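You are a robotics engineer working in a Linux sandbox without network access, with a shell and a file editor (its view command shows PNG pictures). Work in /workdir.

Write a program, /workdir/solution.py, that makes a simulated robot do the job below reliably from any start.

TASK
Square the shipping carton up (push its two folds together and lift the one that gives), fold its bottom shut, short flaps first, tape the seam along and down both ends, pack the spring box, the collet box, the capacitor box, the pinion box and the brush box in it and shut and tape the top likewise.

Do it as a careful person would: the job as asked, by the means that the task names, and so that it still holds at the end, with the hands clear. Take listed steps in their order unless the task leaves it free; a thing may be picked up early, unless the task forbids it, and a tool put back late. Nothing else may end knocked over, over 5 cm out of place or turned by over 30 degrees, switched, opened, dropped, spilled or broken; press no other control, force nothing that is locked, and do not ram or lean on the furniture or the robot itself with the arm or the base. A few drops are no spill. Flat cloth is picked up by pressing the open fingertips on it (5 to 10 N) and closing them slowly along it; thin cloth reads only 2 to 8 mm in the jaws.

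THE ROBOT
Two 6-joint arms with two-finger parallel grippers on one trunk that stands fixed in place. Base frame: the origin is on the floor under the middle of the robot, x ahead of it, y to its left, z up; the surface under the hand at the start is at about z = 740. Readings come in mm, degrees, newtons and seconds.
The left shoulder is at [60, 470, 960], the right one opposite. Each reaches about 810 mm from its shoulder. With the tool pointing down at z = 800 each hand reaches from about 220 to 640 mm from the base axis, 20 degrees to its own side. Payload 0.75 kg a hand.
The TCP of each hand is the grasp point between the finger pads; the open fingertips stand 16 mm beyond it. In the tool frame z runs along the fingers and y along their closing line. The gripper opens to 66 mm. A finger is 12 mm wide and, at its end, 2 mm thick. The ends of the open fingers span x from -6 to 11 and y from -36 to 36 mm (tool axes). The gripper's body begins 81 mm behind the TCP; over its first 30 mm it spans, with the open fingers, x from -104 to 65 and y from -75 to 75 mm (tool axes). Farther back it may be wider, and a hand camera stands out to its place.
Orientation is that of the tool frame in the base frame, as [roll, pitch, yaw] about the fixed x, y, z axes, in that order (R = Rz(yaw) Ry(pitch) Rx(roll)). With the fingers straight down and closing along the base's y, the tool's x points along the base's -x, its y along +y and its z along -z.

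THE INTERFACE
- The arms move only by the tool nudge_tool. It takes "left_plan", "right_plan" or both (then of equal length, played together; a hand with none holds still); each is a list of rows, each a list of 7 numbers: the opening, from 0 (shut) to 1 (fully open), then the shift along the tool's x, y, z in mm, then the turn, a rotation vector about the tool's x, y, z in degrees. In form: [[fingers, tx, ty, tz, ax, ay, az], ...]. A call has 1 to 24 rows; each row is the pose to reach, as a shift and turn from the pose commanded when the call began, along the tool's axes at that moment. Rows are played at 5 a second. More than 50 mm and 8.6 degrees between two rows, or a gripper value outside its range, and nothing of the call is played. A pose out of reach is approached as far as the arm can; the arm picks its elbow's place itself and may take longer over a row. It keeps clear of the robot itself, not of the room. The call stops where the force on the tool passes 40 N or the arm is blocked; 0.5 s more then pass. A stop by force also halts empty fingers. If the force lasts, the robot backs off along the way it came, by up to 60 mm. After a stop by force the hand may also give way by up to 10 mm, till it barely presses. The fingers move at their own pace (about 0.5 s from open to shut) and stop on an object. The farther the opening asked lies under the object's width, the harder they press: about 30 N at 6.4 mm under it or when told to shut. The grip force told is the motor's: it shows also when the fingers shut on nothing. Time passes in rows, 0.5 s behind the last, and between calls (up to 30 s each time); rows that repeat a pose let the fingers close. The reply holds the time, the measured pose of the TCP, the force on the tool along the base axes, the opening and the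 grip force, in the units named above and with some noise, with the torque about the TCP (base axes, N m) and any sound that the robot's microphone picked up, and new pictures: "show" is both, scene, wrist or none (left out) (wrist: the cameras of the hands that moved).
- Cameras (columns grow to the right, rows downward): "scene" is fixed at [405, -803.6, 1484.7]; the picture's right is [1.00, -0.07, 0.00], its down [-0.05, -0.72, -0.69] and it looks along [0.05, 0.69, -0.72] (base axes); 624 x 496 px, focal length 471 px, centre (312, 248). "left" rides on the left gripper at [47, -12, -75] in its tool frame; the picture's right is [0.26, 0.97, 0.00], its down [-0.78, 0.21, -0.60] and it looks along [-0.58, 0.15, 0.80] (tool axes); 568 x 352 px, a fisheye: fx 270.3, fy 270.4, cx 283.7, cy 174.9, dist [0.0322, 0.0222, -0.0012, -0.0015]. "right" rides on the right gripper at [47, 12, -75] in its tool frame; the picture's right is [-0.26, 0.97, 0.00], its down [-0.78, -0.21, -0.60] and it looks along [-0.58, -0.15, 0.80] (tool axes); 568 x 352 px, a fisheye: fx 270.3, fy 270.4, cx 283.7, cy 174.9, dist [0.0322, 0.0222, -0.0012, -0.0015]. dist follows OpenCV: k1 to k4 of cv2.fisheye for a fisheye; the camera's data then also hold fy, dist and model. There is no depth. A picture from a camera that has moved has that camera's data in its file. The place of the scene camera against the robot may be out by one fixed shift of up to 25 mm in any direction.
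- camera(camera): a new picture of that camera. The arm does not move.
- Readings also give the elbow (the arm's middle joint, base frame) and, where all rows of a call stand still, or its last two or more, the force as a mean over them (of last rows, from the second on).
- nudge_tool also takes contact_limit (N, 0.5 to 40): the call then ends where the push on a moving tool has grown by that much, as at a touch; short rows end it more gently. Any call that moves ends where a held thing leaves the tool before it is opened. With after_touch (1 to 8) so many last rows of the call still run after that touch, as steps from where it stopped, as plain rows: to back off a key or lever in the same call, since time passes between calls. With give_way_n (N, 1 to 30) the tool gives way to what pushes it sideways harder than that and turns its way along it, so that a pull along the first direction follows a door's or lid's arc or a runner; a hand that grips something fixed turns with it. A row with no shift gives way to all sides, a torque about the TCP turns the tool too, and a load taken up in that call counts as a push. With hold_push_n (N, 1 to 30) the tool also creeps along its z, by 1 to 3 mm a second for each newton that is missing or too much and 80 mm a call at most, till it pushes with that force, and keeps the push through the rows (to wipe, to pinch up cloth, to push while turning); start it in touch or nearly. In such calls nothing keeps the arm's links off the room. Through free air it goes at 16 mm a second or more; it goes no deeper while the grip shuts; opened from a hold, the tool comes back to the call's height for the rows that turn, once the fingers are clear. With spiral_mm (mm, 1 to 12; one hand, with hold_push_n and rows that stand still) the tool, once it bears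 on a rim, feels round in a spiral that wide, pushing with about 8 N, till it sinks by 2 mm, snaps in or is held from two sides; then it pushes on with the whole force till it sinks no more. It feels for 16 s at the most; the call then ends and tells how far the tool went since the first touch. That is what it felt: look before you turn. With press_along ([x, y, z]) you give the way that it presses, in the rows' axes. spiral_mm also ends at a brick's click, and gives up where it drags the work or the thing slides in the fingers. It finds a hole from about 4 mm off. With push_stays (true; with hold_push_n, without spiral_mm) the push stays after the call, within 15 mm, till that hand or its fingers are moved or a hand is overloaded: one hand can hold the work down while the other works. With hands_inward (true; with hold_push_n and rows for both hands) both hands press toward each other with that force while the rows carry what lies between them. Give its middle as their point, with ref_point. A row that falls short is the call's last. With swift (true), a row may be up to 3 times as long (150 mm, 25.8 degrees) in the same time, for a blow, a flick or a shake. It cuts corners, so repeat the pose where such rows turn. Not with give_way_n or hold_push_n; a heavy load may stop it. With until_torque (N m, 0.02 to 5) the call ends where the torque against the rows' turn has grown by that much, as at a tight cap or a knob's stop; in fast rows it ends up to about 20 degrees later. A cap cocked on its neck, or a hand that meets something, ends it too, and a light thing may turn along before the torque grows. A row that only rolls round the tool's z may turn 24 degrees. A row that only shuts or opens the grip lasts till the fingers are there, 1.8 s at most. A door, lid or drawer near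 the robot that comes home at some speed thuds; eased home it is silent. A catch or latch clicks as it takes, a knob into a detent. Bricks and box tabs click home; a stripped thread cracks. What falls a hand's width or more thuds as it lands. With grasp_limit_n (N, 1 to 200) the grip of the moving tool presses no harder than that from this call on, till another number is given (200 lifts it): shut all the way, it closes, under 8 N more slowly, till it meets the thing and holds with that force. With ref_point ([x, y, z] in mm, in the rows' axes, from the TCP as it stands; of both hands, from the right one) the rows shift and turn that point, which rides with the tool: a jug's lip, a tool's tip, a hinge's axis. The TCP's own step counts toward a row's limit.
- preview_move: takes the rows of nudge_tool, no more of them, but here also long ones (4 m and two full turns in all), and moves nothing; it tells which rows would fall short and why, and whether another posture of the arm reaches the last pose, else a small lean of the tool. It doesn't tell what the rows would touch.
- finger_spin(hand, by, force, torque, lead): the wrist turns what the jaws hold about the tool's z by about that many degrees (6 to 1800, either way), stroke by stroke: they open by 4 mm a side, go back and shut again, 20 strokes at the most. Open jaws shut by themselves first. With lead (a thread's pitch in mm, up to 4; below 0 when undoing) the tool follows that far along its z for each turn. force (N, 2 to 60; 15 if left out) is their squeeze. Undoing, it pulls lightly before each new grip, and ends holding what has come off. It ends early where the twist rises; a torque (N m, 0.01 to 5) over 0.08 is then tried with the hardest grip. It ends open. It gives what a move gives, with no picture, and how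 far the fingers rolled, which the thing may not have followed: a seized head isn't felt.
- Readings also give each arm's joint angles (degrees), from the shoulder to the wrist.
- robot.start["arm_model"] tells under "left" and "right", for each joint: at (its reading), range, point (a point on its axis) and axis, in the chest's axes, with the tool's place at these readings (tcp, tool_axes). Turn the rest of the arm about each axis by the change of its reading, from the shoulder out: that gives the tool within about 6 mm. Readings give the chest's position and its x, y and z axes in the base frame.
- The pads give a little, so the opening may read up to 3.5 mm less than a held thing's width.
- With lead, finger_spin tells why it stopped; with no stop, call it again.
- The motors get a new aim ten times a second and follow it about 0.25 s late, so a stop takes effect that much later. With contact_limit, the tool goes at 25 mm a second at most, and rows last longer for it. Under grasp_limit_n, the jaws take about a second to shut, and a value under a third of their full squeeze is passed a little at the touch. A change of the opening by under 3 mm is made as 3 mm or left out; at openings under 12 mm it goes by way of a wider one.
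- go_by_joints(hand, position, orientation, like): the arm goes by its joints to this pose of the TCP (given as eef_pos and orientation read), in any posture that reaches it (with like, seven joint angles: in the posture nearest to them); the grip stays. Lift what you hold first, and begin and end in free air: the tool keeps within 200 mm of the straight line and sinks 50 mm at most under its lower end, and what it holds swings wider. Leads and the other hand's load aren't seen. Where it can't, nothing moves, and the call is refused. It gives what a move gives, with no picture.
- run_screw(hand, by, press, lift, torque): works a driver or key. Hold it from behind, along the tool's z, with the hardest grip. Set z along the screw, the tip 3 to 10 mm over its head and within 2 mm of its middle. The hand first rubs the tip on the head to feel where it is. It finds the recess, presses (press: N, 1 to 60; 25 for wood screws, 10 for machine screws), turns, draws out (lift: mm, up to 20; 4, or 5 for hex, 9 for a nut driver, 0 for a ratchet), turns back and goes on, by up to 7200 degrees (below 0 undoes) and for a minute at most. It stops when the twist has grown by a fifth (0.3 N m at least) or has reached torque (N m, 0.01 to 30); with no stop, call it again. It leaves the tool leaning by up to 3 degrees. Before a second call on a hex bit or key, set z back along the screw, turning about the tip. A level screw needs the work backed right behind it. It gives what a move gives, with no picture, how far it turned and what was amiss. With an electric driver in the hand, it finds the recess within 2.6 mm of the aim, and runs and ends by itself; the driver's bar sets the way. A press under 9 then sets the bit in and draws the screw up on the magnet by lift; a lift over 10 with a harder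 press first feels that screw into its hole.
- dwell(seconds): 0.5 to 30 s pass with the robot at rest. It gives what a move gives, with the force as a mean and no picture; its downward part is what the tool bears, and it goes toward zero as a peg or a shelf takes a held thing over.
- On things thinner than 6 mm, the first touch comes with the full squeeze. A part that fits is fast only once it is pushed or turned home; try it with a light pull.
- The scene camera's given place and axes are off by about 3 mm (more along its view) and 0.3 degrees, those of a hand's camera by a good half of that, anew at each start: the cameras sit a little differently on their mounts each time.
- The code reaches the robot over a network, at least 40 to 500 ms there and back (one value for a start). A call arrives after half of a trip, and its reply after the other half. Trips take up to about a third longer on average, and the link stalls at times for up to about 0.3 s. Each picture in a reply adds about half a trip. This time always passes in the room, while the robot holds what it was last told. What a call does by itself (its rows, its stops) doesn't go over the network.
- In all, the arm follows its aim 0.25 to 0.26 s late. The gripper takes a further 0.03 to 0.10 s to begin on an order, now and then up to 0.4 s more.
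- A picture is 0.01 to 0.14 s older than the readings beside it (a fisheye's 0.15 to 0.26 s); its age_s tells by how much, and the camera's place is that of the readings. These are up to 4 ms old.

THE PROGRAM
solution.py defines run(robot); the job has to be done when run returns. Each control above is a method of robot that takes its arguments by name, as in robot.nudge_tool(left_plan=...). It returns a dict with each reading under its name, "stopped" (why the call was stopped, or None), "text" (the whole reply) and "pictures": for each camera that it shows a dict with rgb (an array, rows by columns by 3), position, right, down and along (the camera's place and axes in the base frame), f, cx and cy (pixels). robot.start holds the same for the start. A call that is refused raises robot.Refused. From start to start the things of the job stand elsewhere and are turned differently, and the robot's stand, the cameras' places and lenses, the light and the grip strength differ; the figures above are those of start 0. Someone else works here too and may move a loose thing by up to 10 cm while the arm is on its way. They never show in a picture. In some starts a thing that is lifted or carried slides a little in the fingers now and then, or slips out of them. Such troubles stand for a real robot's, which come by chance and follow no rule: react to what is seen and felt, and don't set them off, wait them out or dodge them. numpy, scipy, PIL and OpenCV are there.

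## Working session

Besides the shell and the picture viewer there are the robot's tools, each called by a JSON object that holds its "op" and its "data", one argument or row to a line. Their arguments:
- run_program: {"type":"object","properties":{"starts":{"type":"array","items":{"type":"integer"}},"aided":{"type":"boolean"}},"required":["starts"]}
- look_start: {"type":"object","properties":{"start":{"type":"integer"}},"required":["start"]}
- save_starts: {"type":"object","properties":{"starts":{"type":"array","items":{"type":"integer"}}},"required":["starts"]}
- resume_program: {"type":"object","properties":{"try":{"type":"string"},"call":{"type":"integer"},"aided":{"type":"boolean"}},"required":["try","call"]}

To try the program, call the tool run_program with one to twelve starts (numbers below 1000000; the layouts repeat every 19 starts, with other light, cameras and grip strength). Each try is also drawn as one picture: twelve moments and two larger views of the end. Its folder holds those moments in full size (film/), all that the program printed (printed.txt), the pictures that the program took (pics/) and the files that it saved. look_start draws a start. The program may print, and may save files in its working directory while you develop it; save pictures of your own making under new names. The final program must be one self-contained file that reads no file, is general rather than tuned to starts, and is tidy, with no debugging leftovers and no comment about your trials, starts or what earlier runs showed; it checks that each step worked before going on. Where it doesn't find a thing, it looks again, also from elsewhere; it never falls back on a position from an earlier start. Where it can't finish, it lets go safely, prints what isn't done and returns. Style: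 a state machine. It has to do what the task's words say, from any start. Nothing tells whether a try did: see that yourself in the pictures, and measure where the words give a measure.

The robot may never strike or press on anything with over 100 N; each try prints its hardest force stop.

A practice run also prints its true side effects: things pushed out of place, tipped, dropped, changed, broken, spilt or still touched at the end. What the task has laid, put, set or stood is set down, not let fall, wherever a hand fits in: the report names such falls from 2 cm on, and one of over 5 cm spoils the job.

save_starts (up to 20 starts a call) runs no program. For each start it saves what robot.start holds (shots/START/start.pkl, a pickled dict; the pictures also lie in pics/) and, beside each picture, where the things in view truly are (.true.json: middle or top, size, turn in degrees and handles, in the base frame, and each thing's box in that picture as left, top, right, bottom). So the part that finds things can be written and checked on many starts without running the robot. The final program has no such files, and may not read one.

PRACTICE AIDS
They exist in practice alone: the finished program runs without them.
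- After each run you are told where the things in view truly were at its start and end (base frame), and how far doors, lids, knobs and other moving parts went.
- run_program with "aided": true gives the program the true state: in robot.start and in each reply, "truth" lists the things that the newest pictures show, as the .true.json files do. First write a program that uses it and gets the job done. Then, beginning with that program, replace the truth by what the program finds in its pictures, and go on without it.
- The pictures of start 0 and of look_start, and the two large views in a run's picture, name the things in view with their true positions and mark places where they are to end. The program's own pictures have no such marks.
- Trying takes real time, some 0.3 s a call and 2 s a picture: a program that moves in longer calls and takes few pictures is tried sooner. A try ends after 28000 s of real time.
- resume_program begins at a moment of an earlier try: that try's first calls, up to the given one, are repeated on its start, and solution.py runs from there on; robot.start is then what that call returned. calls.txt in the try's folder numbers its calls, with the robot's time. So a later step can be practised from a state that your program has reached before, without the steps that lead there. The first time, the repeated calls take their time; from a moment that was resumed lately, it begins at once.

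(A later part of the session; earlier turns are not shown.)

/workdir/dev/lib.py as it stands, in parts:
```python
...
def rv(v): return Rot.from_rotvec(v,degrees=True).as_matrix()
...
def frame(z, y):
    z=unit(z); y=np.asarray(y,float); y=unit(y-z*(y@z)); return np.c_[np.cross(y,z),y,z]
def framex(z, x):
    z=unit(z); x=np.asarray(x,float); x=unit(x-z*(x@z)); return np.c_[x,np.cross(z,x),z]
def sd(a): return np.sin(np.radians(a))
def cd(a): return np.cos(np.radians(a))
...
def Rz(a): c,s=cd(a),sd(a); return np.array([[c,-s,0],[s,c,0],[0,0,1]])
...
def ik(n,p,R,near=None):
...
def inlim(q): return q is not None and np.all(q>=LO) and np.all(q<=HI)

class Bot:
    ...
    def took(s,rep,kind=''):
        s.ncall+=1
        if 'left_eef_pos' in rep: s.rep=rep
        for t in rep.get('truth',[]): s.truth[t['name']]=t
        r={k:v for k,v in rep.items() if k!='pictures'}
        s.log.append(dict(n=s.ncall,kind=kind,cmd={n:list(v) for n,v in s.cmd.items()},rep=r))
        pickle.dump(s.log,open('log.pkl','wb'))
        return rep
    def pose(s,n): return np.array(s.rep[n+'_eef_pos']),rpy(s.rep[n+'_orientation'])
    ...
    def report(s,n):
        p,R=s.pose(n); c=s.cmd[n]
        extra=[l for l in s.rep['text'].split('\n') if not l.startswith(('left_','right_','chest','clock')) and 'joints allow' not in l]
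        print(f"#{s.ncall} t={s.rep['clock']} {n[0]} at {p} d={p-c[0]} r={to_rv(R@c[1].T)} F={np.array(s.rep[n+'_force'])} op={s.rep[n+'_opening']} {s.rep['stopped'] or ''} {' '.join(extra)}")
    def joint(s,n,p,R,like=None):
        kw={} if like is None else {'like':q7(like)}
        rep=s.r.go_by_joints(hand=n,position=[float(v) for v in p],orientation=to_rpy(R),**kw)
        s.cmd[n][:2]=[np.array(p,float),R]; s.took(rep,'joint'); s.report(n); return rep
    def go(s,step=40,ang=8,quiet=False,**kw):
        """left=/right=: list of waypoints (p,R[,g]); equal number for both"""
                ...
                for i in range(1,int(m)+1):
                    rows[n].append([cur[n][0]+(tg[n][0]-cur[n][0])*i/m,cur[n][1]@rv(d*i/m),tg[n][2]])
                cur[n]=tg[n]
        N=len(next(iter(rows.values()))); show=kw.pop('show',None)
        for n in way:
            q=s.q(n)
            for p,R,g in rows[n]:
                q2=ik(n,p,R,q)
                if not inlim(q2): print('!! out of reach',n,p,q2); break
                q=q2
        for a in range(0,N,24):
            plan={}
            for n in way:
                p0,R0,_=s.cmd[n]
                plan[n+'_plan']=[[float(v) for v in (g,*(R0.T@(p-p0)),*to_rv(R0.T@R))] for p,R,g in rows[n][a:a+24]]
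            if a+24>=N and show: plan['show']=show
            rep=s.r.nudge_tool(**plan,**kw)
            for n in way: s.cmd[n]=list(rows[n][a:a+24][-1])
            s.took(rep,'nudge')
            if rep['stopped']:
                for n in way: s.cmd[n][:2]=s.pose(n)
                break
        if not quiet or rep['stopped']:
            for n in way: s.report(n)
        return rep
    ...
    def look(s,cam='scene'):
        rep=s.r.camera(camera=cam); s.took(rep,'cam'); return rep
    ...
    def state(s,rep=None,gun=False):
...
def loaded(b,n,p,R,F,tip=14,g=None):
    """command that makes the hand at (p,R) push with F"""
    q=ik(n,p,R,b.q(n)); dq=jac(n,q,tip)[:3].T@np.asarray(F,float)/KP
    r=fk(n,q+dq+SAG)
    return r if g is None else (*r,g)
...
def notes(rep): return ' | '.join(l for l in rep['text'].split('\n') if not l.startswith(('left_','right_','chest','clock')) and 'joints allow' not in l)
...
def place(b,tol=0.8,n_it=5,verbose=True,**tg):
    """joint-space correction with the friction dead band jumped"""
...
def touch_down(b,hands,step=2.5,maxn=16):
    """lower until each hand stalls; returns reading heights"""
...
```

View /workdir/view/a.png

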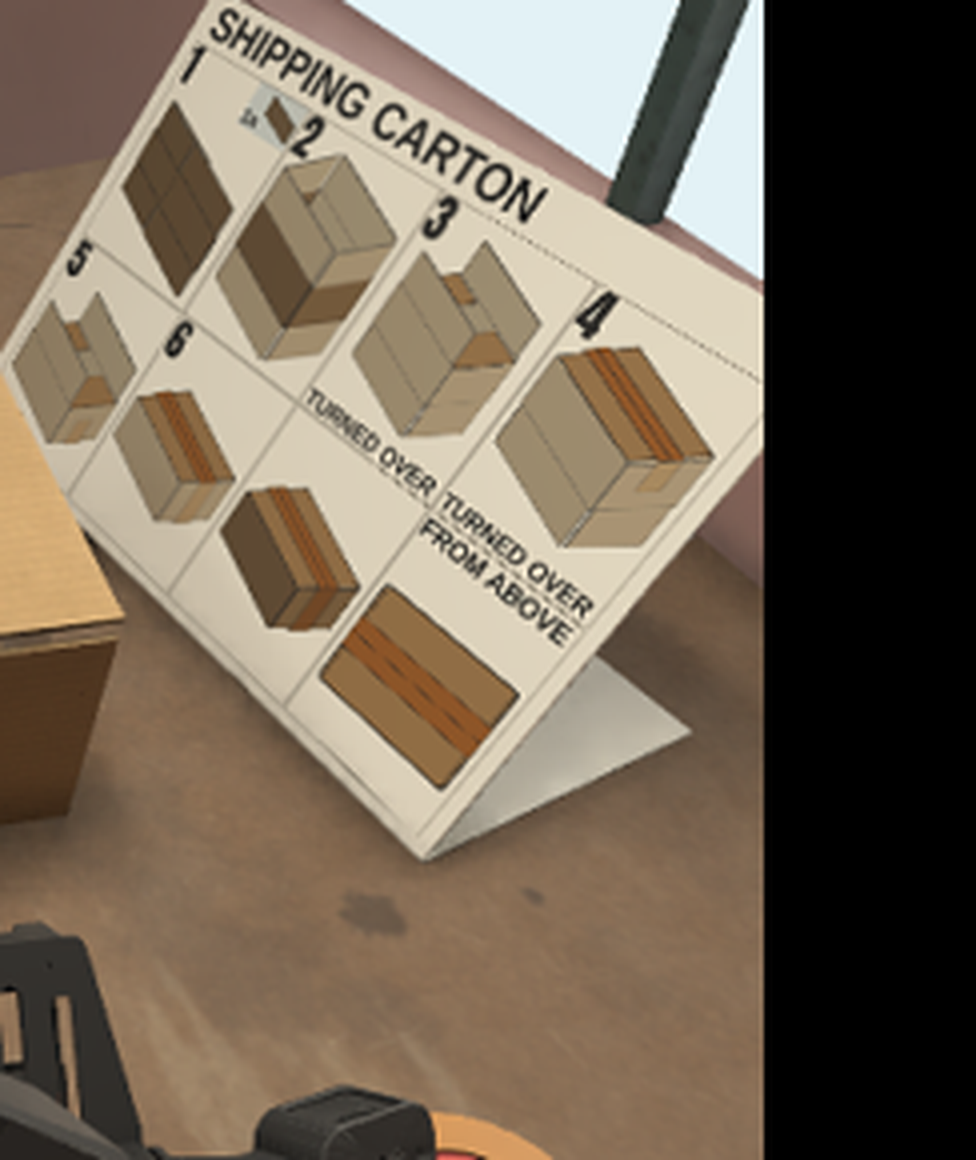

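```bash
cd /workdir && cat > /tmp/t.py <<'E'
import sys; sys.path.insert(0,'/workdir/dev')
from lib import *
X=Rz(-90)[:,0]; Y=np.cross(Z,X)
for s in (1,-1):
  print('s',s)
  q=None
  def show(p,R):
    global q
    q=ik('right',p,R,q); print(p,q,inlim(q))
  R0=frame(Y,s*Z)
  show([300,-33,894],R0); show([422,-33,894],R0); show([380,-60,960],R0)
  for a in (30,60,90): show([400,-100,990],rv(-X*a)@R0)
  R1=rv(-X*90)@R0
  for a in (-40,-80,-115): show([400,-150,950],Rz(a)@R1)
  show([398,-158,910],Rz(-115)@R1)
  print(R1)
E
python3 /tmp/t.py
```

```text
s 1
[300, -33, 894] [  84.8   44.8   97.1  -94.1   86.8 -127.9] True
[422, -33, 894] [  69.7   48.2   89.4 -105.3   76.4 -130.6] True
[380, -60, 960] [  73.7   34.1  101.7 -101.8   78.7 -133.1] True
[400, -100, 990] [  65.7   16.2  101.9  -70.9   56.7 -164.2] True
[400, -100, 990] [ 57.   17.6  84.8 -28.1  63.1 156.7] True
[400, -100, 990] [ 47.4  30.1  59.7  -0.   90.1 137.4] True
[400, -150, 950] [ 43.3  23.2  78.7  -0.   78.1 173.3] True
[400, -150, 950] [  43.3   23.2   78.7   -0.    78.1 -146.7] True
[400, -150, 950] [  43.3   23.2   78.7   -0.    78.1 -111.7] True
[398, -158, 910] [  42.7   24.    85.3   -0.    70.6 -112.3] True
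[[-0.  1.  0.]
 [ 1.  0.  0.]
 [ 0.  0. -1.]]
s -1
[300, -33, 894] [ 84.8  44.8  97.1 -94.1  86.8  52.1] True
[422, -33, 894] [  69.7   48.2   89.4 -105.3   76.4   49.4] True
[380, -60, 960] [  73.7   34.1  101.7 -101.8   78.7   46.9] True
[400, -100, 990] [ 65.7  16.2 101.9 -70.9  56.7  15.8] True
[400, -100, 990] [ 57.   17.6  84.8 -28.1  63.1 -23.3] True
[400, -100, 990] [ 47.4  30.1  59.7  -0.   90.1 -42.6] True
[400, -150, 950] [43.3 23.2 78.7 -0.  78.1 -6.7] True
[400, -150, 950] [43.3 23.2 78.7 -0.  78.1 33.3] True
[400, -150, 950] [43.3 23.2 78.7 -0.  78.1 68.3] True
[398, -158, 910] [42.7 24.  85.3 -0.  70.6 67.7] True
[[ 0. -1.  0.]
 [-1. -0.  0.]
 [ 0. -0. -1.]]
```

```bash
cd /workdir && cat > solution.py <<'E'
import sys; sys.path.insert(0,'/workdir/dev')
from lib import *
def run(robot):
    b=Bot(robot,('029_start18',95))
    C=np.array([467,-13,740.]); X=Rz(-90)[:,0]; Y=np.cross(Z,X)
    P=lambda x,y,z: C+x*X+y*Y+z*Z
    b.joint('left',[300,330,1050],framex(-Z,[-1,0,0]),like=[20,10,80,0,90,20])
    R0=frame(Y,-Z)
    b.go(quiet=True,right=(np.array([330,-330,1020]),None,0.6))
    b.joint('right',P(20,-175,200),R0,like=[85,40,97,-94,87,52])
    b.go(quiet=True,right=loaded(b,'right',P(20,-170,154),R0,[0,0,0]))
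    place(b,tol=2,right=(P(20,-160,154),R0))
    b.look('right')
    b.go(step=20,right=(b.cmd['right'][0]+114*Y,None))
    place(b,tol=2,right=(P(20,-46,154),R0))
    b.state()
    b.go(right=[(None,None,0.3),(None,None,0.15),(None,None,0),(None,None,0),(None,None,0)])
    b.state()
    b.go(step=15,right=(b.cmd['right'][0]+80*Z-30*Y,None)); b.state()
    R1=rv(-X*90)@R0
    b.go(step=15,ang=5,right=([430,-120,1010],R1)); b.state()
    b.go(step=15,ang=5,right=([398,-158,980],Rz(-115)@R1)); b.state()
    b.go(step=10,right=([398,-158,935],None)); b.state()
    touch_down(b,['right'],step=4); b.state()
    b.go(right=[(None,None,0.3),(None,None,0.4),(None,None,0.4)]); b.state()
    b.go(step=15,right=(b.cmd['right'][0]+130*Z,None)); b.state()
E
```

```text
(no output)
```

{"op": "resume_program", "data": {
  "try": "runs/029_start18",
  "call": 95,
  "aided": true
}}

```text
start 18: the program ran to its end; ended at 180 s after 33 calls; force stops 0; side effects: none; picture: runs/030_start18/film.png
truly, at the start (base frame, mm): shipping carton middle [463.0, -45.0, 742.0], turned -90.0 degrees; spring box middle [440.0, 269.0, 753.0], turned -82.0 degrees; shipping carton inside top [421.0, -45.0, 818.0], turned -90.0 degrees; collet box middle [370.0, 283.0, 755.0], turned -106.0 degrees; capacitor box middle [462.0, 148.0, 756.0], turned -169.0 degrees; pinion box middle [515.0, 281.0, 758.0], turned -7.0 degrees; brush box middle [593.0, 277.0, 752.0], turned 98.0 degrees; shipping carton front bottom flap middle [377.0, -44.0, 742.0], turned to 0.0 degrees (shut 90.0, open 0.0); shipping carton back bottom flap middle [376.0, -194.0, 751.0], turned to 0.0 degrees (shut 90.0, open 0.0); shipping carton left bottom flap middle [381.0, -9.0, 748.0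], turned to 0.0 degrees (shut 90.0, open 0.0); shipping carton right bottom flap middle [380.0, -229.0, 744.0], turned to -0.0 degrees (shut 90.0, open 0.0); shipping carton left wall middle [463.0, -10.0, 748.0], turned to 2.0 degrees (shut 90.0, open 0.0); shipping carton back wall middle [462.0, -195.0, 751.0], turned to 178.0 degrees (shut 90.0, open 0.0); shipping carton right wall middle [462.0, -230.0, 744.0], turned to 2.0 degrees (shut 90.0, open 0.0); shipping carton front top flap middle [550.0, -45.0, 742.0], turned to 0.0 degrees (shut 90.0, open 0.0); shipping carton left top flap middle [546.0, -10.0, 748.0], turned to 0.0 degrees (shut 90.0, open 0.0)
truly, at the end (base frame, mm): shipping carton middle [526.0, -48.0, 864.0], turned 155.0 degrees; spring box middle [440.0, 269.0, 753.0], turned -82.0 degrees; collet box middle [370.0, 283.0, 755.0], turned -106.0 degrees; capacitor box middle [466.0, 166.0, 756.0], turned 173.0 degrees; pinion box middle [515.0, 281.0, 758.0], turned -7.0 degrees; brush box middle [593.0, 277.0, 752.0], turned 98.0 degrees; shipping carton back bottom flap middle [444.0, -177.0, 950.0], turned to 1.1 degrees (shut 90.0, open 0.0); shipping carton right bottom flap middle [384.0, -65.0, 946.0], turned to 0.7 degrees (shut 90.0, open 0.0); shipping carton back wall middle [444.0, -178.0, 864.0], turned to 97.7 degrees (shut 90.0, open 0.0); shipping carton right wall middle [384.0, -65.0, 864.0], turned to 82.3 degrees (shut 90.0, open 0.0); shipping carton front bottom flap middle [526.0, -48.0, 950.0], turned to 0.1 degrees (shut 90.0, open 0.0); shipping carton left bottom flap middle [586.0, -161.0, 946.0], turned to 0.1 degrees (shut 90.0, open 0.0); shipping carton left wall middle [586.0, -161.0, 864.0], turned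 to 82.3 degrees (shut 90.0, open 0.0); shipping carton back top flap middle [443.0, -179.0, 778.0], turned to -1.8 degrees (shut 90.0, open 0.0); shipping carton right top flap middle [384.0, -65.0, 782.0], turned to -0.0 degrees (shut 90.0, open 0.0); shipping carton front top flap middle [526.0, -49.0, 778.0], turned to 1.1 degrees (shut 90.0, open 0.0)
truly, parts that move: shipping carton front bottom flap turns from 90 (shut) to 0 (open) degrees: 0 at the start, -0.1 to 0.1 on the way, 0.1 at the end; shipping carton back bottom flap turns from 90 (shut) to 0 (open) degrees: 0 at the start, 0 to 2.1 on the way, 1.1 at the end; shipping carton left bottom flap turns from 90 (shut) to 0 (open) degrees: 0 at the start, 0 to 0.1 on the way, 0.1 at the end; shipping carton right bottom flap turns from 90 (shut) to 0 (open) degrees: -0 at the start, -0 to 0.7 on the way, 0.7 at the end; shipping carton left wall turns from 90 (shut) to 0 (open) degrees: 2 at the start, 2 to 83 on the way, 82.3 at the end; shipping carton back wall turns from 90 (shut) to 0 (open) degrees: 178 at the start, 69.1 to 178 on the way, 97.7 at the end; shipping carton right wall turns from 90 (shut) to 0 (open) degrees: 2 at the start, 2 to 110.9 on the way, 82.3 at the end; shipping carton front top flap turns from 90 (shut) to 0 (open) degrees: 0 at the start, 0 to 1.3 on the way, 1.1 at the end
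#96 t=134.4 l at [ 301.1  328.3 1044.7] d=[ 1.1 -1.7 -5.3] r=[ 0.6  0.4 -0. ] F=[ 5.7 -5.   3.1] op=0.0  
#98 t=140.0 r at [293.8 -37.4 931.4] d=[ 1.8 -4.4 -8.6] r=[-1.3  0.8 -0.3] F=[-0.3 -6.8  3.8] op=40.0  
   placed right [ 0.7 -1.1 -0.9] # 100 it 1
#102 t=144.6 r at [420.8 -34.1 890.6] d=[ -3.7  -4.2 -10.7] r=[-0.8  0.9  0.1] F=[-4.  -9.5  3.5] op=40.0  
   placed right [ 0.1 -0.4 -0.8] # 106 it 4
#107 C[488.0, 22.0, 742.0] yaw-97.0 tilt0 BBF=1 BW=98 RBF=0 RW=82 BTF=0 RTF=-0 FBF=0 LBF=0 LW=82 FTF=0 LTF=0 
#108 t=151.1 r at [421.1 -32.2 897.1] d=[  0.4  -6.7 -21.2] r=[-2.5  1.  -0.3] F=[ 1.  -0.8  1. ] op=2.7  
#109 C[488.0, 23.0, 744.0] yaw-97.0 tilt0 BBF=1 BW=97 RBF=1 RW=83 BTF=0 RTF=-0 FBF=0 LBF=0 LW=83 FTF=0 LTF=0 
#110 t=153.6 r at [393.6 -26.4 977.2] d=[  2.9  -0.9 -21.1] r=[-1.8  1.2 -0.3] F=[ 4.  10.3 -6.2] op=2.7  
#111 C[459.0, 32.0, 823.0] yaw-97.0 tilt1 BBF=1 BW=97 RBF=1 RW=83 BTF=0 RTF=-0 FBF=0 LBF=0 LW=83 FTF=0 LTF=0 
#112 t=158.6 r at [ 427.4 -122.   998.3] d=[ -2.6  -2.  -11.7] r=[-1.3  0.9 -0.2] F=[-12.5  -9.9  -5.9] op=2.7  
#113 C[275.0, -41.0, 941.0] yaw-90.0 tilt92 BBF=1 BW=103 RBF=1 RW=77 BTF=0 RTF=-0 FBF=0 LBF=0 LW=77 FTF=1 
#114 t=164.5 r at [ 396.6 -156.5  964. ] d=[ -1.4   1.5 -16. ] r=[-1.5  1.5  0.8] F=[7.9 7.3 0. ] op=2.7  
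#115 C[529.0, -58.0, 893.0] yaw155.0 tilt87 BBF=1 BW=103 RBF=1 RW=77 BTF=0 RTF=-0 FBF=0 LBF=0 LW=77 FTF=1 LTF=0 
#116 t=166.8 r at [ 396.7 -157.   933.2] d=[-1.3  1.  -1.8] r=[-0.4  0.2  0.6] F=[0.2 2.3 4.4] op=2.7  
#117 C[531.0, -56.0, 874.0] yaw154.0 tilt91 BBF=1 BW=101 RBF=1 RW=79 BTF=0 RTF=-0 FBF=0 LBF=0 LW=79 FTF=1 LTF=0 
   z {'right': array([933.2, 930.2, 927. , 922.2, 918.8, 916.7, 916.6])} # 123
#124 C[526.0, -48.0, 864.0] yaw155.0 tilt90 BBF=1 BW=98 RBF=1 RW=82 BTF=-2 RTF=-0 FBF=0 LBF=0 LW=82 FTF=1 LTF=0 
#125 t=176.3 r at [ 398.  -154.9  916.9] d=[0.  3.1 5.9] r=[ 0.4 -0.3  0.4] F=[-1.  -0.5 -0.1] op=26.7  
#126 C[526.0, -48.0, 864.0] yaw155.0 tilt90 BBF=1 BW=98 RBF=1 RW=82 BTF=-2 RTF=-0 FBF=0 LBF=0 LW=82 FTF=1 LTF=0 
#127 t=179.4 r at [ 396.2 -157.9 1021.8] d=[ -1.8   0.1 -19.2] r=[-1.7  1.8  0.4] F=[-1.3 -0.8 -5.3] op=26.7  
#128 C[526.0, -48.0, 864.0] yaw155.0 tilt90 BBF=1 RBF=1 BW=98 RW=82 FBF=0 LBF=0 LW=82 BTF=-2 RTF=-0 FTF=1 LTF=0
```

View /workdir/runs/030_start18/film.png

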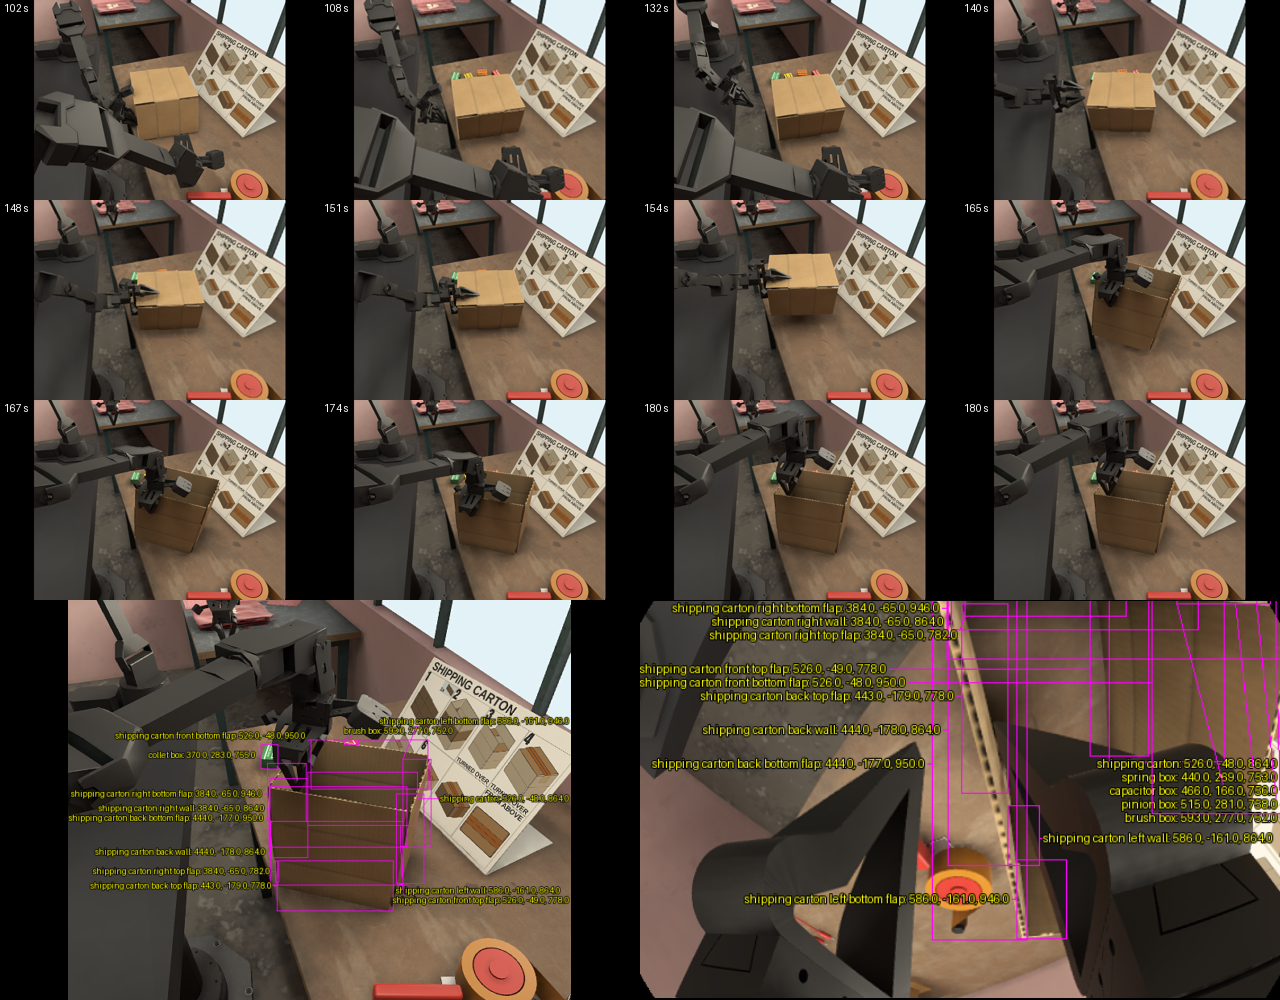

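```bash
cd /workdir && cat >> dev/lib.py <<'E'

def standing(b):
    """centre on the table, axis toward the far end, axis to the left, from the truth"""
    T=b.truth; g=lambda n:np.array(T['shipping carton'+n]['centre'])
    c=g(''); yaw=T['shipping carton']['yaw']
    W=(c+g(' back wall'))/2; W[2]=740
    U=Rz(yaw)[:,0]; U=U if U[0]>0 else -U
    return W,U,np.cross(Z,U)
E
cat > solution.py <<'E'
import sys; sys.path.insert(0,'/workdir/dev')
from lib import *
def run(robot):
    b=Bot(robot,('030_start18',124))
    b.go(quiet=True,step=15,right=[(b.cmd['right'][0]+45*Z,None),(b.cmd['right'][0]+[-50,20,45],None),(b.cmd['right'][0]+[-50,20,22],None)])
    touch_down(b,['right'],step=4)
    b.go(quiet=True,right=[(None,None,0.3),(None,None,0.4),(None,None,0.4)])
    b.go(quiet=True,step=15,right=(b.cmd['right'][0]+130*Z,None)); b.state()
    W,U,L=standing(b); print(W,U)
    P=lambda u,l,z: W+u*U+l*L+z*Z
    H=168.5
    R=framex(-Z*cd(20)+L*sd(20),-L)
    for s in (-1,1):
        # d: distance of the pushing fingertip inside the wall, h: above hinge
        T=lambda d,h,g=66: P(s*(110-d+g/2+1),25,H+h)-16*R[:,2]
        ld=lambda p,g=1: loaded(b,'right',p,R,[0,0,0],g=g)
        b.go(quiet=True,right=ld(T(-25,115)))
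        b.go(quiet=True,right=ld(T(-20,66))); place(b,tol=2,right=(T(-15,62),R)); b.state()
        for d,h in ((10,58),(25,45),(38,25),(45,0),(45,-15),(42,-28)):
            b.go(quiet=True,step=5,right=ld(T(d,h))); print(d,h,b.pose('right')[0]-T(d,h),end=' '); b.state()
        for g in (50,40,32,25):
            b.go(quiet=True,step=5,right=[ld(T(g-5,-28,g),g/66)]*3); print(g,b.rep['right_opening'],b.rep['right_grasp_force'],end=' '); b.state()
        b.go(quiet=True,step=5,right=[ld(T(50,-20))]*2+[ld(T(50,30)),ld(T(30,115))]); b.state()
E
```

```text
(no output)
```

{"op": "resume_program", "data": {
  "try": "runs/030_start18",
  "call": 124,
  "aided": true
}}

```text
start 18: the program crashed; ended at 223 s after 36 calls; force stops 0; side effects: none; picture: runs/031_start18/film.png
truly, at the start (base frame, mm): shipping carton middle [463.0, -45.0, 742.0], turned -90.0 degrees; spring box middle [440.0, 269.0, 753.0], turned -82.0 degrees; shipping carton inside top [421.0, -45.0, 818.0], turned -90.0 degrees; collet box middle [370.0, 283.0, 755.0], turned -106.0 degrees; capacitor box middle [462.0, 148.0, 756.0], turned -169.0 degrees; pinion box middle [515.0, 281.0, 758.0], turned -7.0 degrees; brush box middle [593.0, 277.0, 752.0], turned 98.0 degrees; shipping carton front bottom flap middle [377.0, -44.0, 742.0], turned to 0.0 degrees (shut 90.0, open 0.0); shipping carton back bottom flap middle [376.0, -194.0, 751.0], turned to 0.0 degrees (shut 90.0, open 0.0); shipping carton left bottom flap middle [381.0, -9.0, 748.0], turned to 0.0 degrees (shut 90.0, open 0.0); shipping carton right bottom flap middle [380.0, -229.0, 744.0], turned to -0.0 degrees (shut 90.0, open 0.0); shipping carton left wall middle [463.0, -10.0, 748.0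], turned to 2.0 degrees (shut 90.0, open 0.0); shipping carton back wall middle [462.0, -195.0, 751.0], turned to 178.0 degrees (shut 90.0, open 0.0); shipping carton right wall middle [462.0, -230.0, 744.0], turned to 2.0 degrees (shut 90.0, open 0.0); shipping carton front top flap middle [550.0, -45.0, 742.0], turned to 0.0 degrees (shut 90.0, open 0.0); shipping carton left top flap middle [546.0, -10.0, 748.0], turned to 0.0 degrees (shut 90.0, open 0.0)
truly, at the end (base frame, mm): shipping carton middle [546.0, -77.0, 864.0], turned 157.0 degrees; spring box middle [440.0, 269.0, 753.0], turned -82.0 degrees; shipping carton inside top [516.0, -148.0, 906.0], turned 157.0 degrees; collet box middle [370.0, 283.0, 755.0], turned -106.0 degrees; capacitor box middle [466.0, 166.0, 756.0], turned 173.0 degrees; pinion box middle [515.0, 281.0, 758.0], turned -7.0 degrees; brush box middle [593.0, 277.0, 752.0], turned 98.0 degrees; shipping carton right bottom flap middle [401.0, -97.0, 946.0], turned to 1.5 degrees (shut 90.0, open 0.0); shipping carton right wall middle [400.0, -97.0, 864.0], turned to 78.5 degrees (shut 90.0, open 0.0); shipping carton back bottom flap middle [460.0, -204.0, 950.0], turned to 0.3 degrees (shut 90.0, open 0.0); shipping carton front bottom flap middle [546.0, -77.0, 950.0], turned to 0.1 degrees (shut 90.0, open 0.0); shipping carton right top flap middle [400.0, -97.0, 782.0], turned to -0.0 degrees (shut 90.0, open 0.0); shipping carton back wall middle [460.0, -204.0, 864.0], turned to 101.5 degrees (shut 90.0, open 0.0); shipping carton left bottom flap middle [606.0, -184.0, 946.0], turned to 0.1 degrees (shut 90.0, open 0.0); shipping carton back top flap middle [461.0, -203.0, 778.0], turned to 1.3 degrees (shut 90.0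, open 0.0); shipping carton front top flap middle [546.0, -77.0, 778.0], turned to 0.5 degrees (shut 90.0, open 0.0)
truly, parts that move: shipping carton front bottom flap turns from 90 (shut) to 0 (open) degrees: 0 at the start, 0 to 0.1 on the way, 0.1 at the end; shipping carton back bottom flap turns from 90 (shut) to 0 (open) degrees: 0 at the start, 0 to 1.6 on the way, 0.3 at the end; shipping carton left bottom flap turns from 90 (shut) to 0 (open) degrees: 0 at the start, 0 to 0.1 on the way, 0.1 at the end; shipping carton right bottom flap turns from 90 (shut) to 0 (open) degrees: -0 at the start, -0 to 11.4 on the way, 1.5 at the end; shipping carton left wall turns from 90 (shut) to 0 (open) degrees: 2 at the start, 2 to 83 on the way, 81.8 at the end; shipping carton back wall turns from 90 (shut) to 0 (open) degrees: 178 at the start, 97 to 178 on the way, 101.5 at the end; shipping carton right wall turns from 90 (shut) to 0 (open) degrees: 2 at the start, 2 to 83 on the way, 78.5 at the end; shipping carton front top flap turns from 90 (shut) to 0 (open) degrees: 0 at the start, 0 to 5.2 on the way, 0.5 at the end
98 RW=82 FBF=0 LBF=0 LW=82 BTF=-1 RTF=-0 
[437.5 -98.  740. ] [ 0.9 -0.4 -0. ]
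   placed right [ 0.3  0.4 -1.4] # 136 it 1
#137 C[480.0, -34.0, 864.0] yaw154.0 tilt90 RBF=1 RW=82 BBF=1 FBF=0 RTF=-0 BW=98 BTF=-1 FTF=1 LBF=0 
10 58 [-4.7  2.1  0.6] #139 C[498.0, -45.0, 864.0] yaw154.0 tilt90 RBF=3 RW=79 BBF=1 FBF=0 BW=101 RTF=-0 BTF=-1 LBF=0 FTF=1 
25 45 [-3.1  4.1  5.6] #141 C[516.0, -54.0, 864.0] yaw154.0 tilt90 RBF=2 RW=78 BBF=1 FBF=0 RTF=-0 BW=102 BTF=-1 FTF=1 LBF=0 
38 25 [-1.4  3.3  5.1] #143 C[537.0, -69.0, 864.0] yaw155.0 tilt90 RBF=2 RW=78 RTF=-0 BBF=0 FBF=0 BW=102 BTF=-1 FTF=1 LBF=0 
45 0 [-2.4  3.9  4.7] #145 C[543.0, -73.0, 864.0] yaw156.0 tilt90 RBF=2 RW=78 RTF=-0 BBF=0 FBF=0 BW=102 FTF=1 BTF=-1 LBF=0 
45 -15 [ 0.1  6.  13.8] #147 C[544.0, -71.0, 864.0] yaw156.0 tilt90 RBF=2 RW=79 RTF=-0 FBF=0 BBF=0 BW=101 FTF=3 BTF=-1 LBF=0 
42 -28 [ 5.9  8.5 27.2] #149 C[546.0, -68.0, 864.0] yaw156.0 tilt90 RBF=3 RW=79 RTF=-0 FBF=0 BBF=0 BW=101 FTF=5 BTF=-3 LBF=0 
50 49.7 0.0 #151 C[546.0, -68.0, 864.0] yaw156.0 tilt90 RBF=11 RW=79 RTF=-0 FBF=0 BBF=0 BW=101 FTF=5 BTF=-4 LBF=0 
40 39.7 0.1 #153 C[546.0, -68.0, 864.0] yaw156.0 tilt90 RBF=11 RW=79 RTF=-0 FBF=0 BBF=0 BW=101 FTF=5 BTF=-4 LBF=0 
32 31.9 0.0 #155 C[545.0, -68.0, 864.0] yaw156.0 tilt90 RBF=11 RW=79 RTF=-0 FBF=0 BBF=0 BW=101 FTF=5 BTF=-3 LBF=0 
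25 24.8 0.1 #157 C[544.0, -67.0, 865.0] yaw156.0 tilt90 RBF=11 RW=79 RTF=-0 FBF=0 BBF=0 BW=101 FTF=5 BTF=-3 LBF=0 
#160 C[546.0, -77.0, 864.0] yaw157.0 tilt90 RBF=2 RW=78 BBF=0 FBF=0 RTF=-0 BW=102 LBF=0 BTF=1 FTF=0 
Traceback (most recent call last):
  File "solution.py", line 17, in run
    b.go(quiet=True,right=ld(T(-25,115)))
                          ~~^^^^^^^^^^^^
  File "solution.py", line 16, in <lambda>
    ld=lambda p,g=1: loaded(b,'right',p,R,[0,0,0],g=g)
                     ~~~~~~^^^^^^^^^^^^^^^^^^^^^^^^^^^
  File "/workdir/dev/lib.py", line 151, in loaded
    q=ik(n,p,R,b.q(n)); dq=jac(n,q,tip)[:3].T@np.asarray(F,float)/KP
                           ~~~^^^^^^^^^
  File "/workdir/dev/lib.py", line 147, in jac
    p,R,P,A=fk(n,q,True); p=p+tip*R[:,2]
            ~~^^^^^^^^^^
  File "/workdir/dev/lib.py", line 27, in fk
    q=np.asarray(q)*SG[n]
      ~~~~~~~~~~~~~^~~~~~
TypeError: unsupported operand type(s) for *: 'NoneType' and 'float'
```

```bash
cd /workdir && cat >> dev/lib.py <<'E'
def ld(b,n,p,R,g=None,F=(0,0,0)):
    """p = fingertip place"""
    return loaded(b,n,np.asarray(p)-16*R[:,2],R,F,g=g)
def tip(b,n): p,R=b.pose(n); return p+16*R[:,2]
E
cat > solution.py <<'E'
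import sys; sys.path.insert(0,'/workdir/dev')
from lib import *
def run(robot):
    b=Bot(robot,('030_start18',124))
    p,R=b.cmd['right'][:2]; R2=Rz(115)@R
    b.go(quiet=True,step=15,ang=5,right=[(p+45*Z,None),([440,-130,p[2]+45],Rz(60)@R),([515,-90,p[2]+45],R2),([515,-90,p[2]+22],None)])
    touch_down(b,['right'],step=4)
    b.go(quiet=True,right=[(None,None,0.3),(None,None,0.4),(None,None,0.4)])
    b.go(quiet=True,step=15,right=(b.cmd['right'][0]+110*Z-[30,30,0],framex(-Z+[.2,.2,0],R2[:,0]))); b.state()
    W,U,L=standing(b); 
    if U[1]<0: U=-U
    A=np.cross(U,Z); print(W,U,A)
    H=168.5; S={'left':1,'right':-1}
    R={n:framex(-Z-s*U*0.47+A*0.36,-A) for n,s in S.items()}
    T=lambda n,d,h: W+S[n]*U*(110-d)+15*A+(H+h)*Z
    both=lambda d,h:{n:ld(b,n,T(n,d,h),R[n],0) for n in S}
    b.go(quiet=True,right=(b.cmd['right'][0]-100*U,None))
    b.go(quiet=True,**both(-40,130))
    b.go(quiet=True,**both(-25,62)); b.state()
    for d,h in ((0,62),(12,60),(25,55),(38,42),(48,22),(50,0),(45,-20),(40,-30),(35,-38),(28,-42)):
        b.go(quiet=True,step=5,**both(d,h)); print(d,h,*[tip(b,n)-T(n,d,h) for n in S],end=' '); b.state()
    b.go(quiet=True,step=8,**both(35,10)); b.state()
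    b.go(quiet=True,**both(0,130)); b.state()
E
```

```text
(no output)
```

{"op": "resume_program", "data": {
  "try": "runs/030_start18",
  "call": 124,
  "aided": true
}}

```text
start 18: the program ran to its end; ended at 224 s after 37 calls; force stops 1, the hardest at 40 N; side effects: none; picture: runs/032_start18/film.png
truly, at the start (base frame, mm): shipping carton middle [463.0, -45.0, 742.0], turned -90.0 degrees; spring box middle [440.0, 269.0, 753.0], turned -82.0 degrees; shipping carton inside top [421.0, -45.0, 818.0], turned -90.0 degrees; collet box middle [370.0, 283.0, 755.0], turned -106.0 degrees; capacitor box middle [462.0, 148.0, 756.0], turned -169.0 degrees; pinion box middle [515.0, 281.0, 758.0], turned -7.0 degrees; brush box middle [593.0, 277.0, 752.0], turned 98.0 degrees; shipping carton front bottom flap middle [377.0, -44.0, 742.0], turned to 0.0 degrees (shut 90.0, open 0.0); shipping carton back bottom flap middle [376.0, -194.0, 751.0], turned to 0.0 degrees (shut 90.0, open 0.0); shipping carton left bottom flap middle [381.0, -9.0, 748.0], turned to 0.0 degrees (shut 90.0, open 0.0); shipping carton right bottom flap middle [380.0, -229.0, 744.0], turned to -0.0 degrees (shut 90.0, open 0.0); shipping carton left wall middle [463.0, -10.0, 748.0], turned to 2.0 degrees (shut 90.0, open 0.0); shipping carton back wall middle [462.0, -195.0, 751.0], turned to 178.0 degrees (shut 90.0, open 0.0); shipping carton right wall middle [462.0, -230.0, 744.0], turned to 2.0 degrees (shut 90.0, open 0.0); shipping carton front top flap middle [550.0, -45.0, 742.0], turned to 0.0 degrees (shut 90.0, open 0.0); shipping carton left top flap middle [546.0, -10.0, 748.0], turned to 0.0 degrees (shut 90.0, open 0.0)
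truly, at the end (base frame, mm): shipping carton middle [360.0, -83.0, 864.0], turned -102.0 degrees; spring box middle [440.0, 269.0, 753.0], turned -82.0 degrees; shipping carton inside top [435.0, -99.0, 906.0], turned -102.0 degrees; collet box middle [370.0, 283.0, 755.0], turned -106.0 degrees; capacitor box middle [466.0, 166.0, 756.0], turned 173.0 degrees; pinion box middle [515.0, 281.0, 758.0], turned -7.0 degrees; brush box middle [593.0, 277.0, 752.0], turned 98.0 degrees; shipping carton front bottom flap middle [360.0, -83.0, 950.0], turned to 1.5 degrees (shut 90.0, open 0.0); shipping carton right bottom flap middle [407.0, -221.0, 946.0], turned to -1.5 degrees (shut 90.0, open 0.0); shipping carton back bottom flap middle [502.0, -139.0, 950.0], turned to 0.7 degrees (shut 90.0, open 0.0); shipping carton left bottom flap middle [455.0, -3.0, 946.0], turned to 1.2 degrees (shut 90.0, open 0.0); shipping carton right wall middle [407.0, -220.0, 864.0], turned to 80.3 degrees (shut 90.0, open 0.0); shipping carton back wall middle [502.0, -139.0, 864.0], turned to 99.7 degrees (shut 90.0, open 0.0); shipping carton left wall middle [455.0, -2.0, 864.0], turned to 80.3 degrees (shut 90.0, open 0.0); shipping carton right top flap middle [407.0, -220.0, 782.0], turned to -0.0 degrees (shut 90.0, open 0.0); shipping carton front top flap middle [359.0, -83.0, 778.0], turned to -1.3 degrees (shut 90.0, open 0.0)
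truly, parts that move: shipping carton front bottom flap turns from 90 (shut) to 0 (open) degrees: 0 at the start, 0 to 1.9 on the way, 1.5 at the end; shipping carton back bottom flap turns from 90 (shut) to 0 (open) degrees: 0 at the start, 0 to 1.1 on the way, 0.7 at the end; shipping carton left bottom flap turns from 90 (shut) to 0 (open) degrees: 0 at the start, 0 to 6.1 on the way, 1.2 at the end; shipping carton right bottom flap turns from 90 (shut) to 0 (open) degrees: -0 at the start, -9.4 to 10.9 on the way, -1.5 at the end; shipping carton left wall turns from 90 (shut) to 0 (open) degrees: 2 at the start, 2 to 82.3 on the way, 80.3 at the end; shipping carton back wall turns from 90 (shut) to 0 (open) degrees: 178 at the start, 97.7 to 178 on the way, 99.7 at the end; shipping carton right wall turns from 90 (shut) to 0 (open) degrees: 2 at the start, 2 to 82.3 on the way, 80.3 at the end; shipping carton front top flap turns from 90 (shut) to 0 (open) degrees: 0 at the start, -5.1 to 1.3 on the way, -1.3 at the end
=82 RW=82 FBF=0 BBF=1 BW=98 LTF=0 RTF=-0 FTF=0 
12 60 [ 0.4  5.3 -2.5] [-19.9   2.5  19.4] #141 C[353.0, -11.0, 864.0] yaw-101.0 tilt90 LBF=2 RBF=1 LW=82 BBF=1 FBF=0 RW=82 BW=98 LTF=0 RTF=-0 FTF=0 
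25 55 [-0.5  5.1 -3.7] [-17.7   2.2  19.5] #143 C[349.0, -26.0, 864.0] yaw-100.0 tilt90 LBF=2 RBF=1 LW=82 BBF=1 FBF=0 RW=82 BW=98 LTF=0 RTF=-0 FTF=0 
38 42 [-0.3  5.  -2.6] [-15.3   0.6  19.2] #145 C[345.0, -40.0, 864.0] yaw-99.0 tilt90 LBF=2 RBF=1 BBF=1 FBF=0 LW=81 RW=81 BW=99 LTF=0 RTF=-0 BTF=1 
48 22 [ 2.4  4.2 -0. ] [-13.9   0.4  20.2] #147 C[342.0, -52.0, 864.0] yaw-98.0 tilt90 LBF=2 BBF=1 LW=81 FBF=0 RBF=1 BW=99 RW=81 LTF=0 BTF=1 FTF=0 
50 0 [4.3 2.5 3.6] [-9.8  4.2 28.8] #149 C[342.0, -55.0, 864.0] yaw-98.0 tilt90 LBF=2 LW=81 BBF=1 FBF=0 RBF=1 BW=99 RW=81 LTF=0 BTF=1 FTF=0 
45 -20 [ 2.2 -3.4 10.9] [-8.1 14.6 50.9] #151 C[341.0, -60.0, 867.0] yaw-98.0 tilt89 LW=81 LBF=4 BBF=1 FBF=0 RBF=11 BW=99 LTF=0 RW=81 BTF=3 FTF=-1 
40 -30 [ 3.9 -5.7 16.7] [-6.4 21.3 65.5] #153 C[342.0, -58.0, 865.0] yaw-98.0 tilt89 LW=81 LBF=5 BBF=1 FBF=0 RBF=6 BW=99 LTF=0 RW=81 BTF=2 FTF=-1 
#154 t=213.9 l at [457.9  47.3 904.9] d=[0. 0. 0.] r=[0. 0. 0.] F=[-1.9  2.6  0.7] op=0.0 stopped in row 2 (right hand): the force on the tool passed its limit at 40 N (the readings are from after the stop); the commanded pose is now the measured one stops so far: 1, the hardest at 40 N stopped in row 2 (right hand): the force on the tool passed its limit at 40 N (the readings are from after the stop); the commanded pose is now the measured one
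#154 t=213.9 r at [415.  -80.3 960.2] d=[0. 0. 0.] r=[0. 0. 0.] F=[-3.3 -4.7 -0.3] op=0.0 stopped in row 2 (right hand): the force on the tool passed its limit at 40 N (the readings are from after the stop); the commanded pose is now the measured one stops so far: 1, the hardest at 40 N stopped in row 2 (right hand): the force on the tool passed its limit at 40 N (the readings are from after the stop); the commanded pose is now the measured one
35 -38 [ 5.4 -7.2 21. ] [-4.9 25.5 76.9] #155 C[343.0, -55.0, 864.0] yaw-98.0 tilt90 LW=81 LBF=6 BBF=1 FBF=0 RBF=1 BW=99 LTF=0 RW=81 BTF=2 FTF=-1 
28 -42 [ 7.7 -9.  22.7] [-7.5 38.6 47.2] #157 C[349.0, -57.0, 864.0] yaw-97.0 tilt90 LW=81 LBF=5 FBF=2 BBF=1 BW=99 RBF=-9 LTF=0 RW=81 FTF=-5 BTF=6 
#159 C[360.0, -82.0, 864.0] yaw-102.0 tilt90 LBF=1 FBF=2 LW=80 BBF=1 BW=100 RBF=-2 RW=80 LTF=0 FTF=-2 BTF=1 RTF=-0 
#161 C[360.0, -83.0, 864.0] yaw-102.0 tilt90 FBF=2 RBF=-2 BBF=1 LBF=1 RW=80 BW=100 LW=80 RTF=-0 FTF=-1 LTF=0
```

```bash
cd /workdir && head -8 runs/032_start18/printed.txt; cat runs/032_start18/calls.txt | sed -n 125,142p | cut -c1-200
```

```text
!! out of reach right [501.4 -97.3 956. ] None
!! out of reach right [515. -90. 929.] None
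!! out of reach right [515. -90. 925.] None
!! out of reach right [515. -90. 921.] None
!! out of reach right [515. -90. 917.] None
   z {'right': array([942.3, 927.6, 922.2, 917.6, 916.7])} # 130
!! out of reach right [515. -90. 917.] None
#133 C[355.0, 1.0, 864.0] yaw-101.0 tilt90 RBF=1 BBF=1 RW=82 BW=98 FBF=0 LBF=0 RTF=-0 BTF=1 LW=82 FTF=0 
125 179.5 s nudge_tool
126 180.5 s nudge_tool
127 181.6 s nudge_tool
128 182.6 s nudge_tool
129 183.6 s nudge_tool
130 184.7 s nudge_tool
131 186.1 s nudge_tool
132 188.5 s nudge_tool
133 188.8 s camera
134 190.4 s nudge_tool
135 194.0 s nudge_tool
136 195.2 s nudge_tool
137 195.5 s camera
138 197.7 s nudge_tool
139 197.9 s camera
140 199.5 s nudge_tool
141 199.8 s camera
142 201.3 s nudge_tool
```

View /workdir/runs/032_start18/film.png

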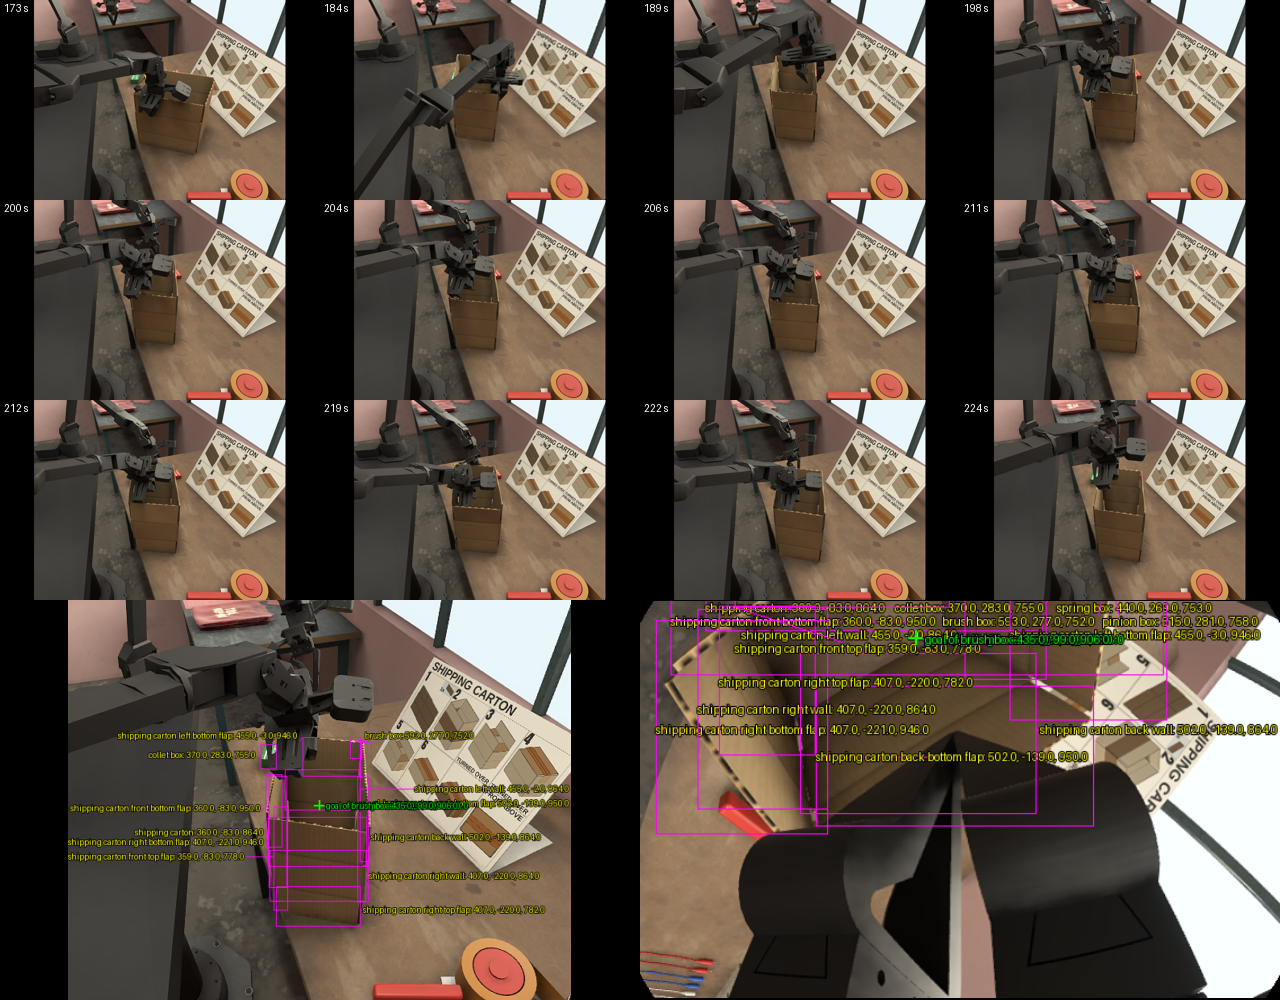

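```bash
cd /workdir && python3 - <<'E'
s=open('dev/lib.py').read()
s=s.replace("if not inlim(q2): print('!! out of reach',n,p,q2); break","if not inlim(q2): raise RuntimeError(f'out of reach {n} {p} {q2}')")
s=s.replace("""            s.took(rep,'nudge')
            if rep['stopped']:""","""            s.took(rep,'nudge')
            if 'out of reach' in rep['text'] or 'would meet' in rep['text']: print('!!',notes(rep))
            if rep['stopped']:""")
s=s.replace("""{s.rep['stopped'] or ''} {' '.join(extra)}")""","""{(s.rep['stopped'] or ' '.join(extra))[:110]}")""")
open('dev/lib.py','w').write(s)
s=open('solution.py').read()
s=s.replace("([440,-130,p[2]+45],Rz(60)@R),([515,-90,p[2]+45],R2),([515,-90,p[2]+22],None)","([440,-140,p[2]+45],Rz(60)@R),([480,-110,p[2]+45],R2),([480,-110,p[2]+22],None)")
open('solution.py','w').write(s)
E
```

```text
(no output)
```

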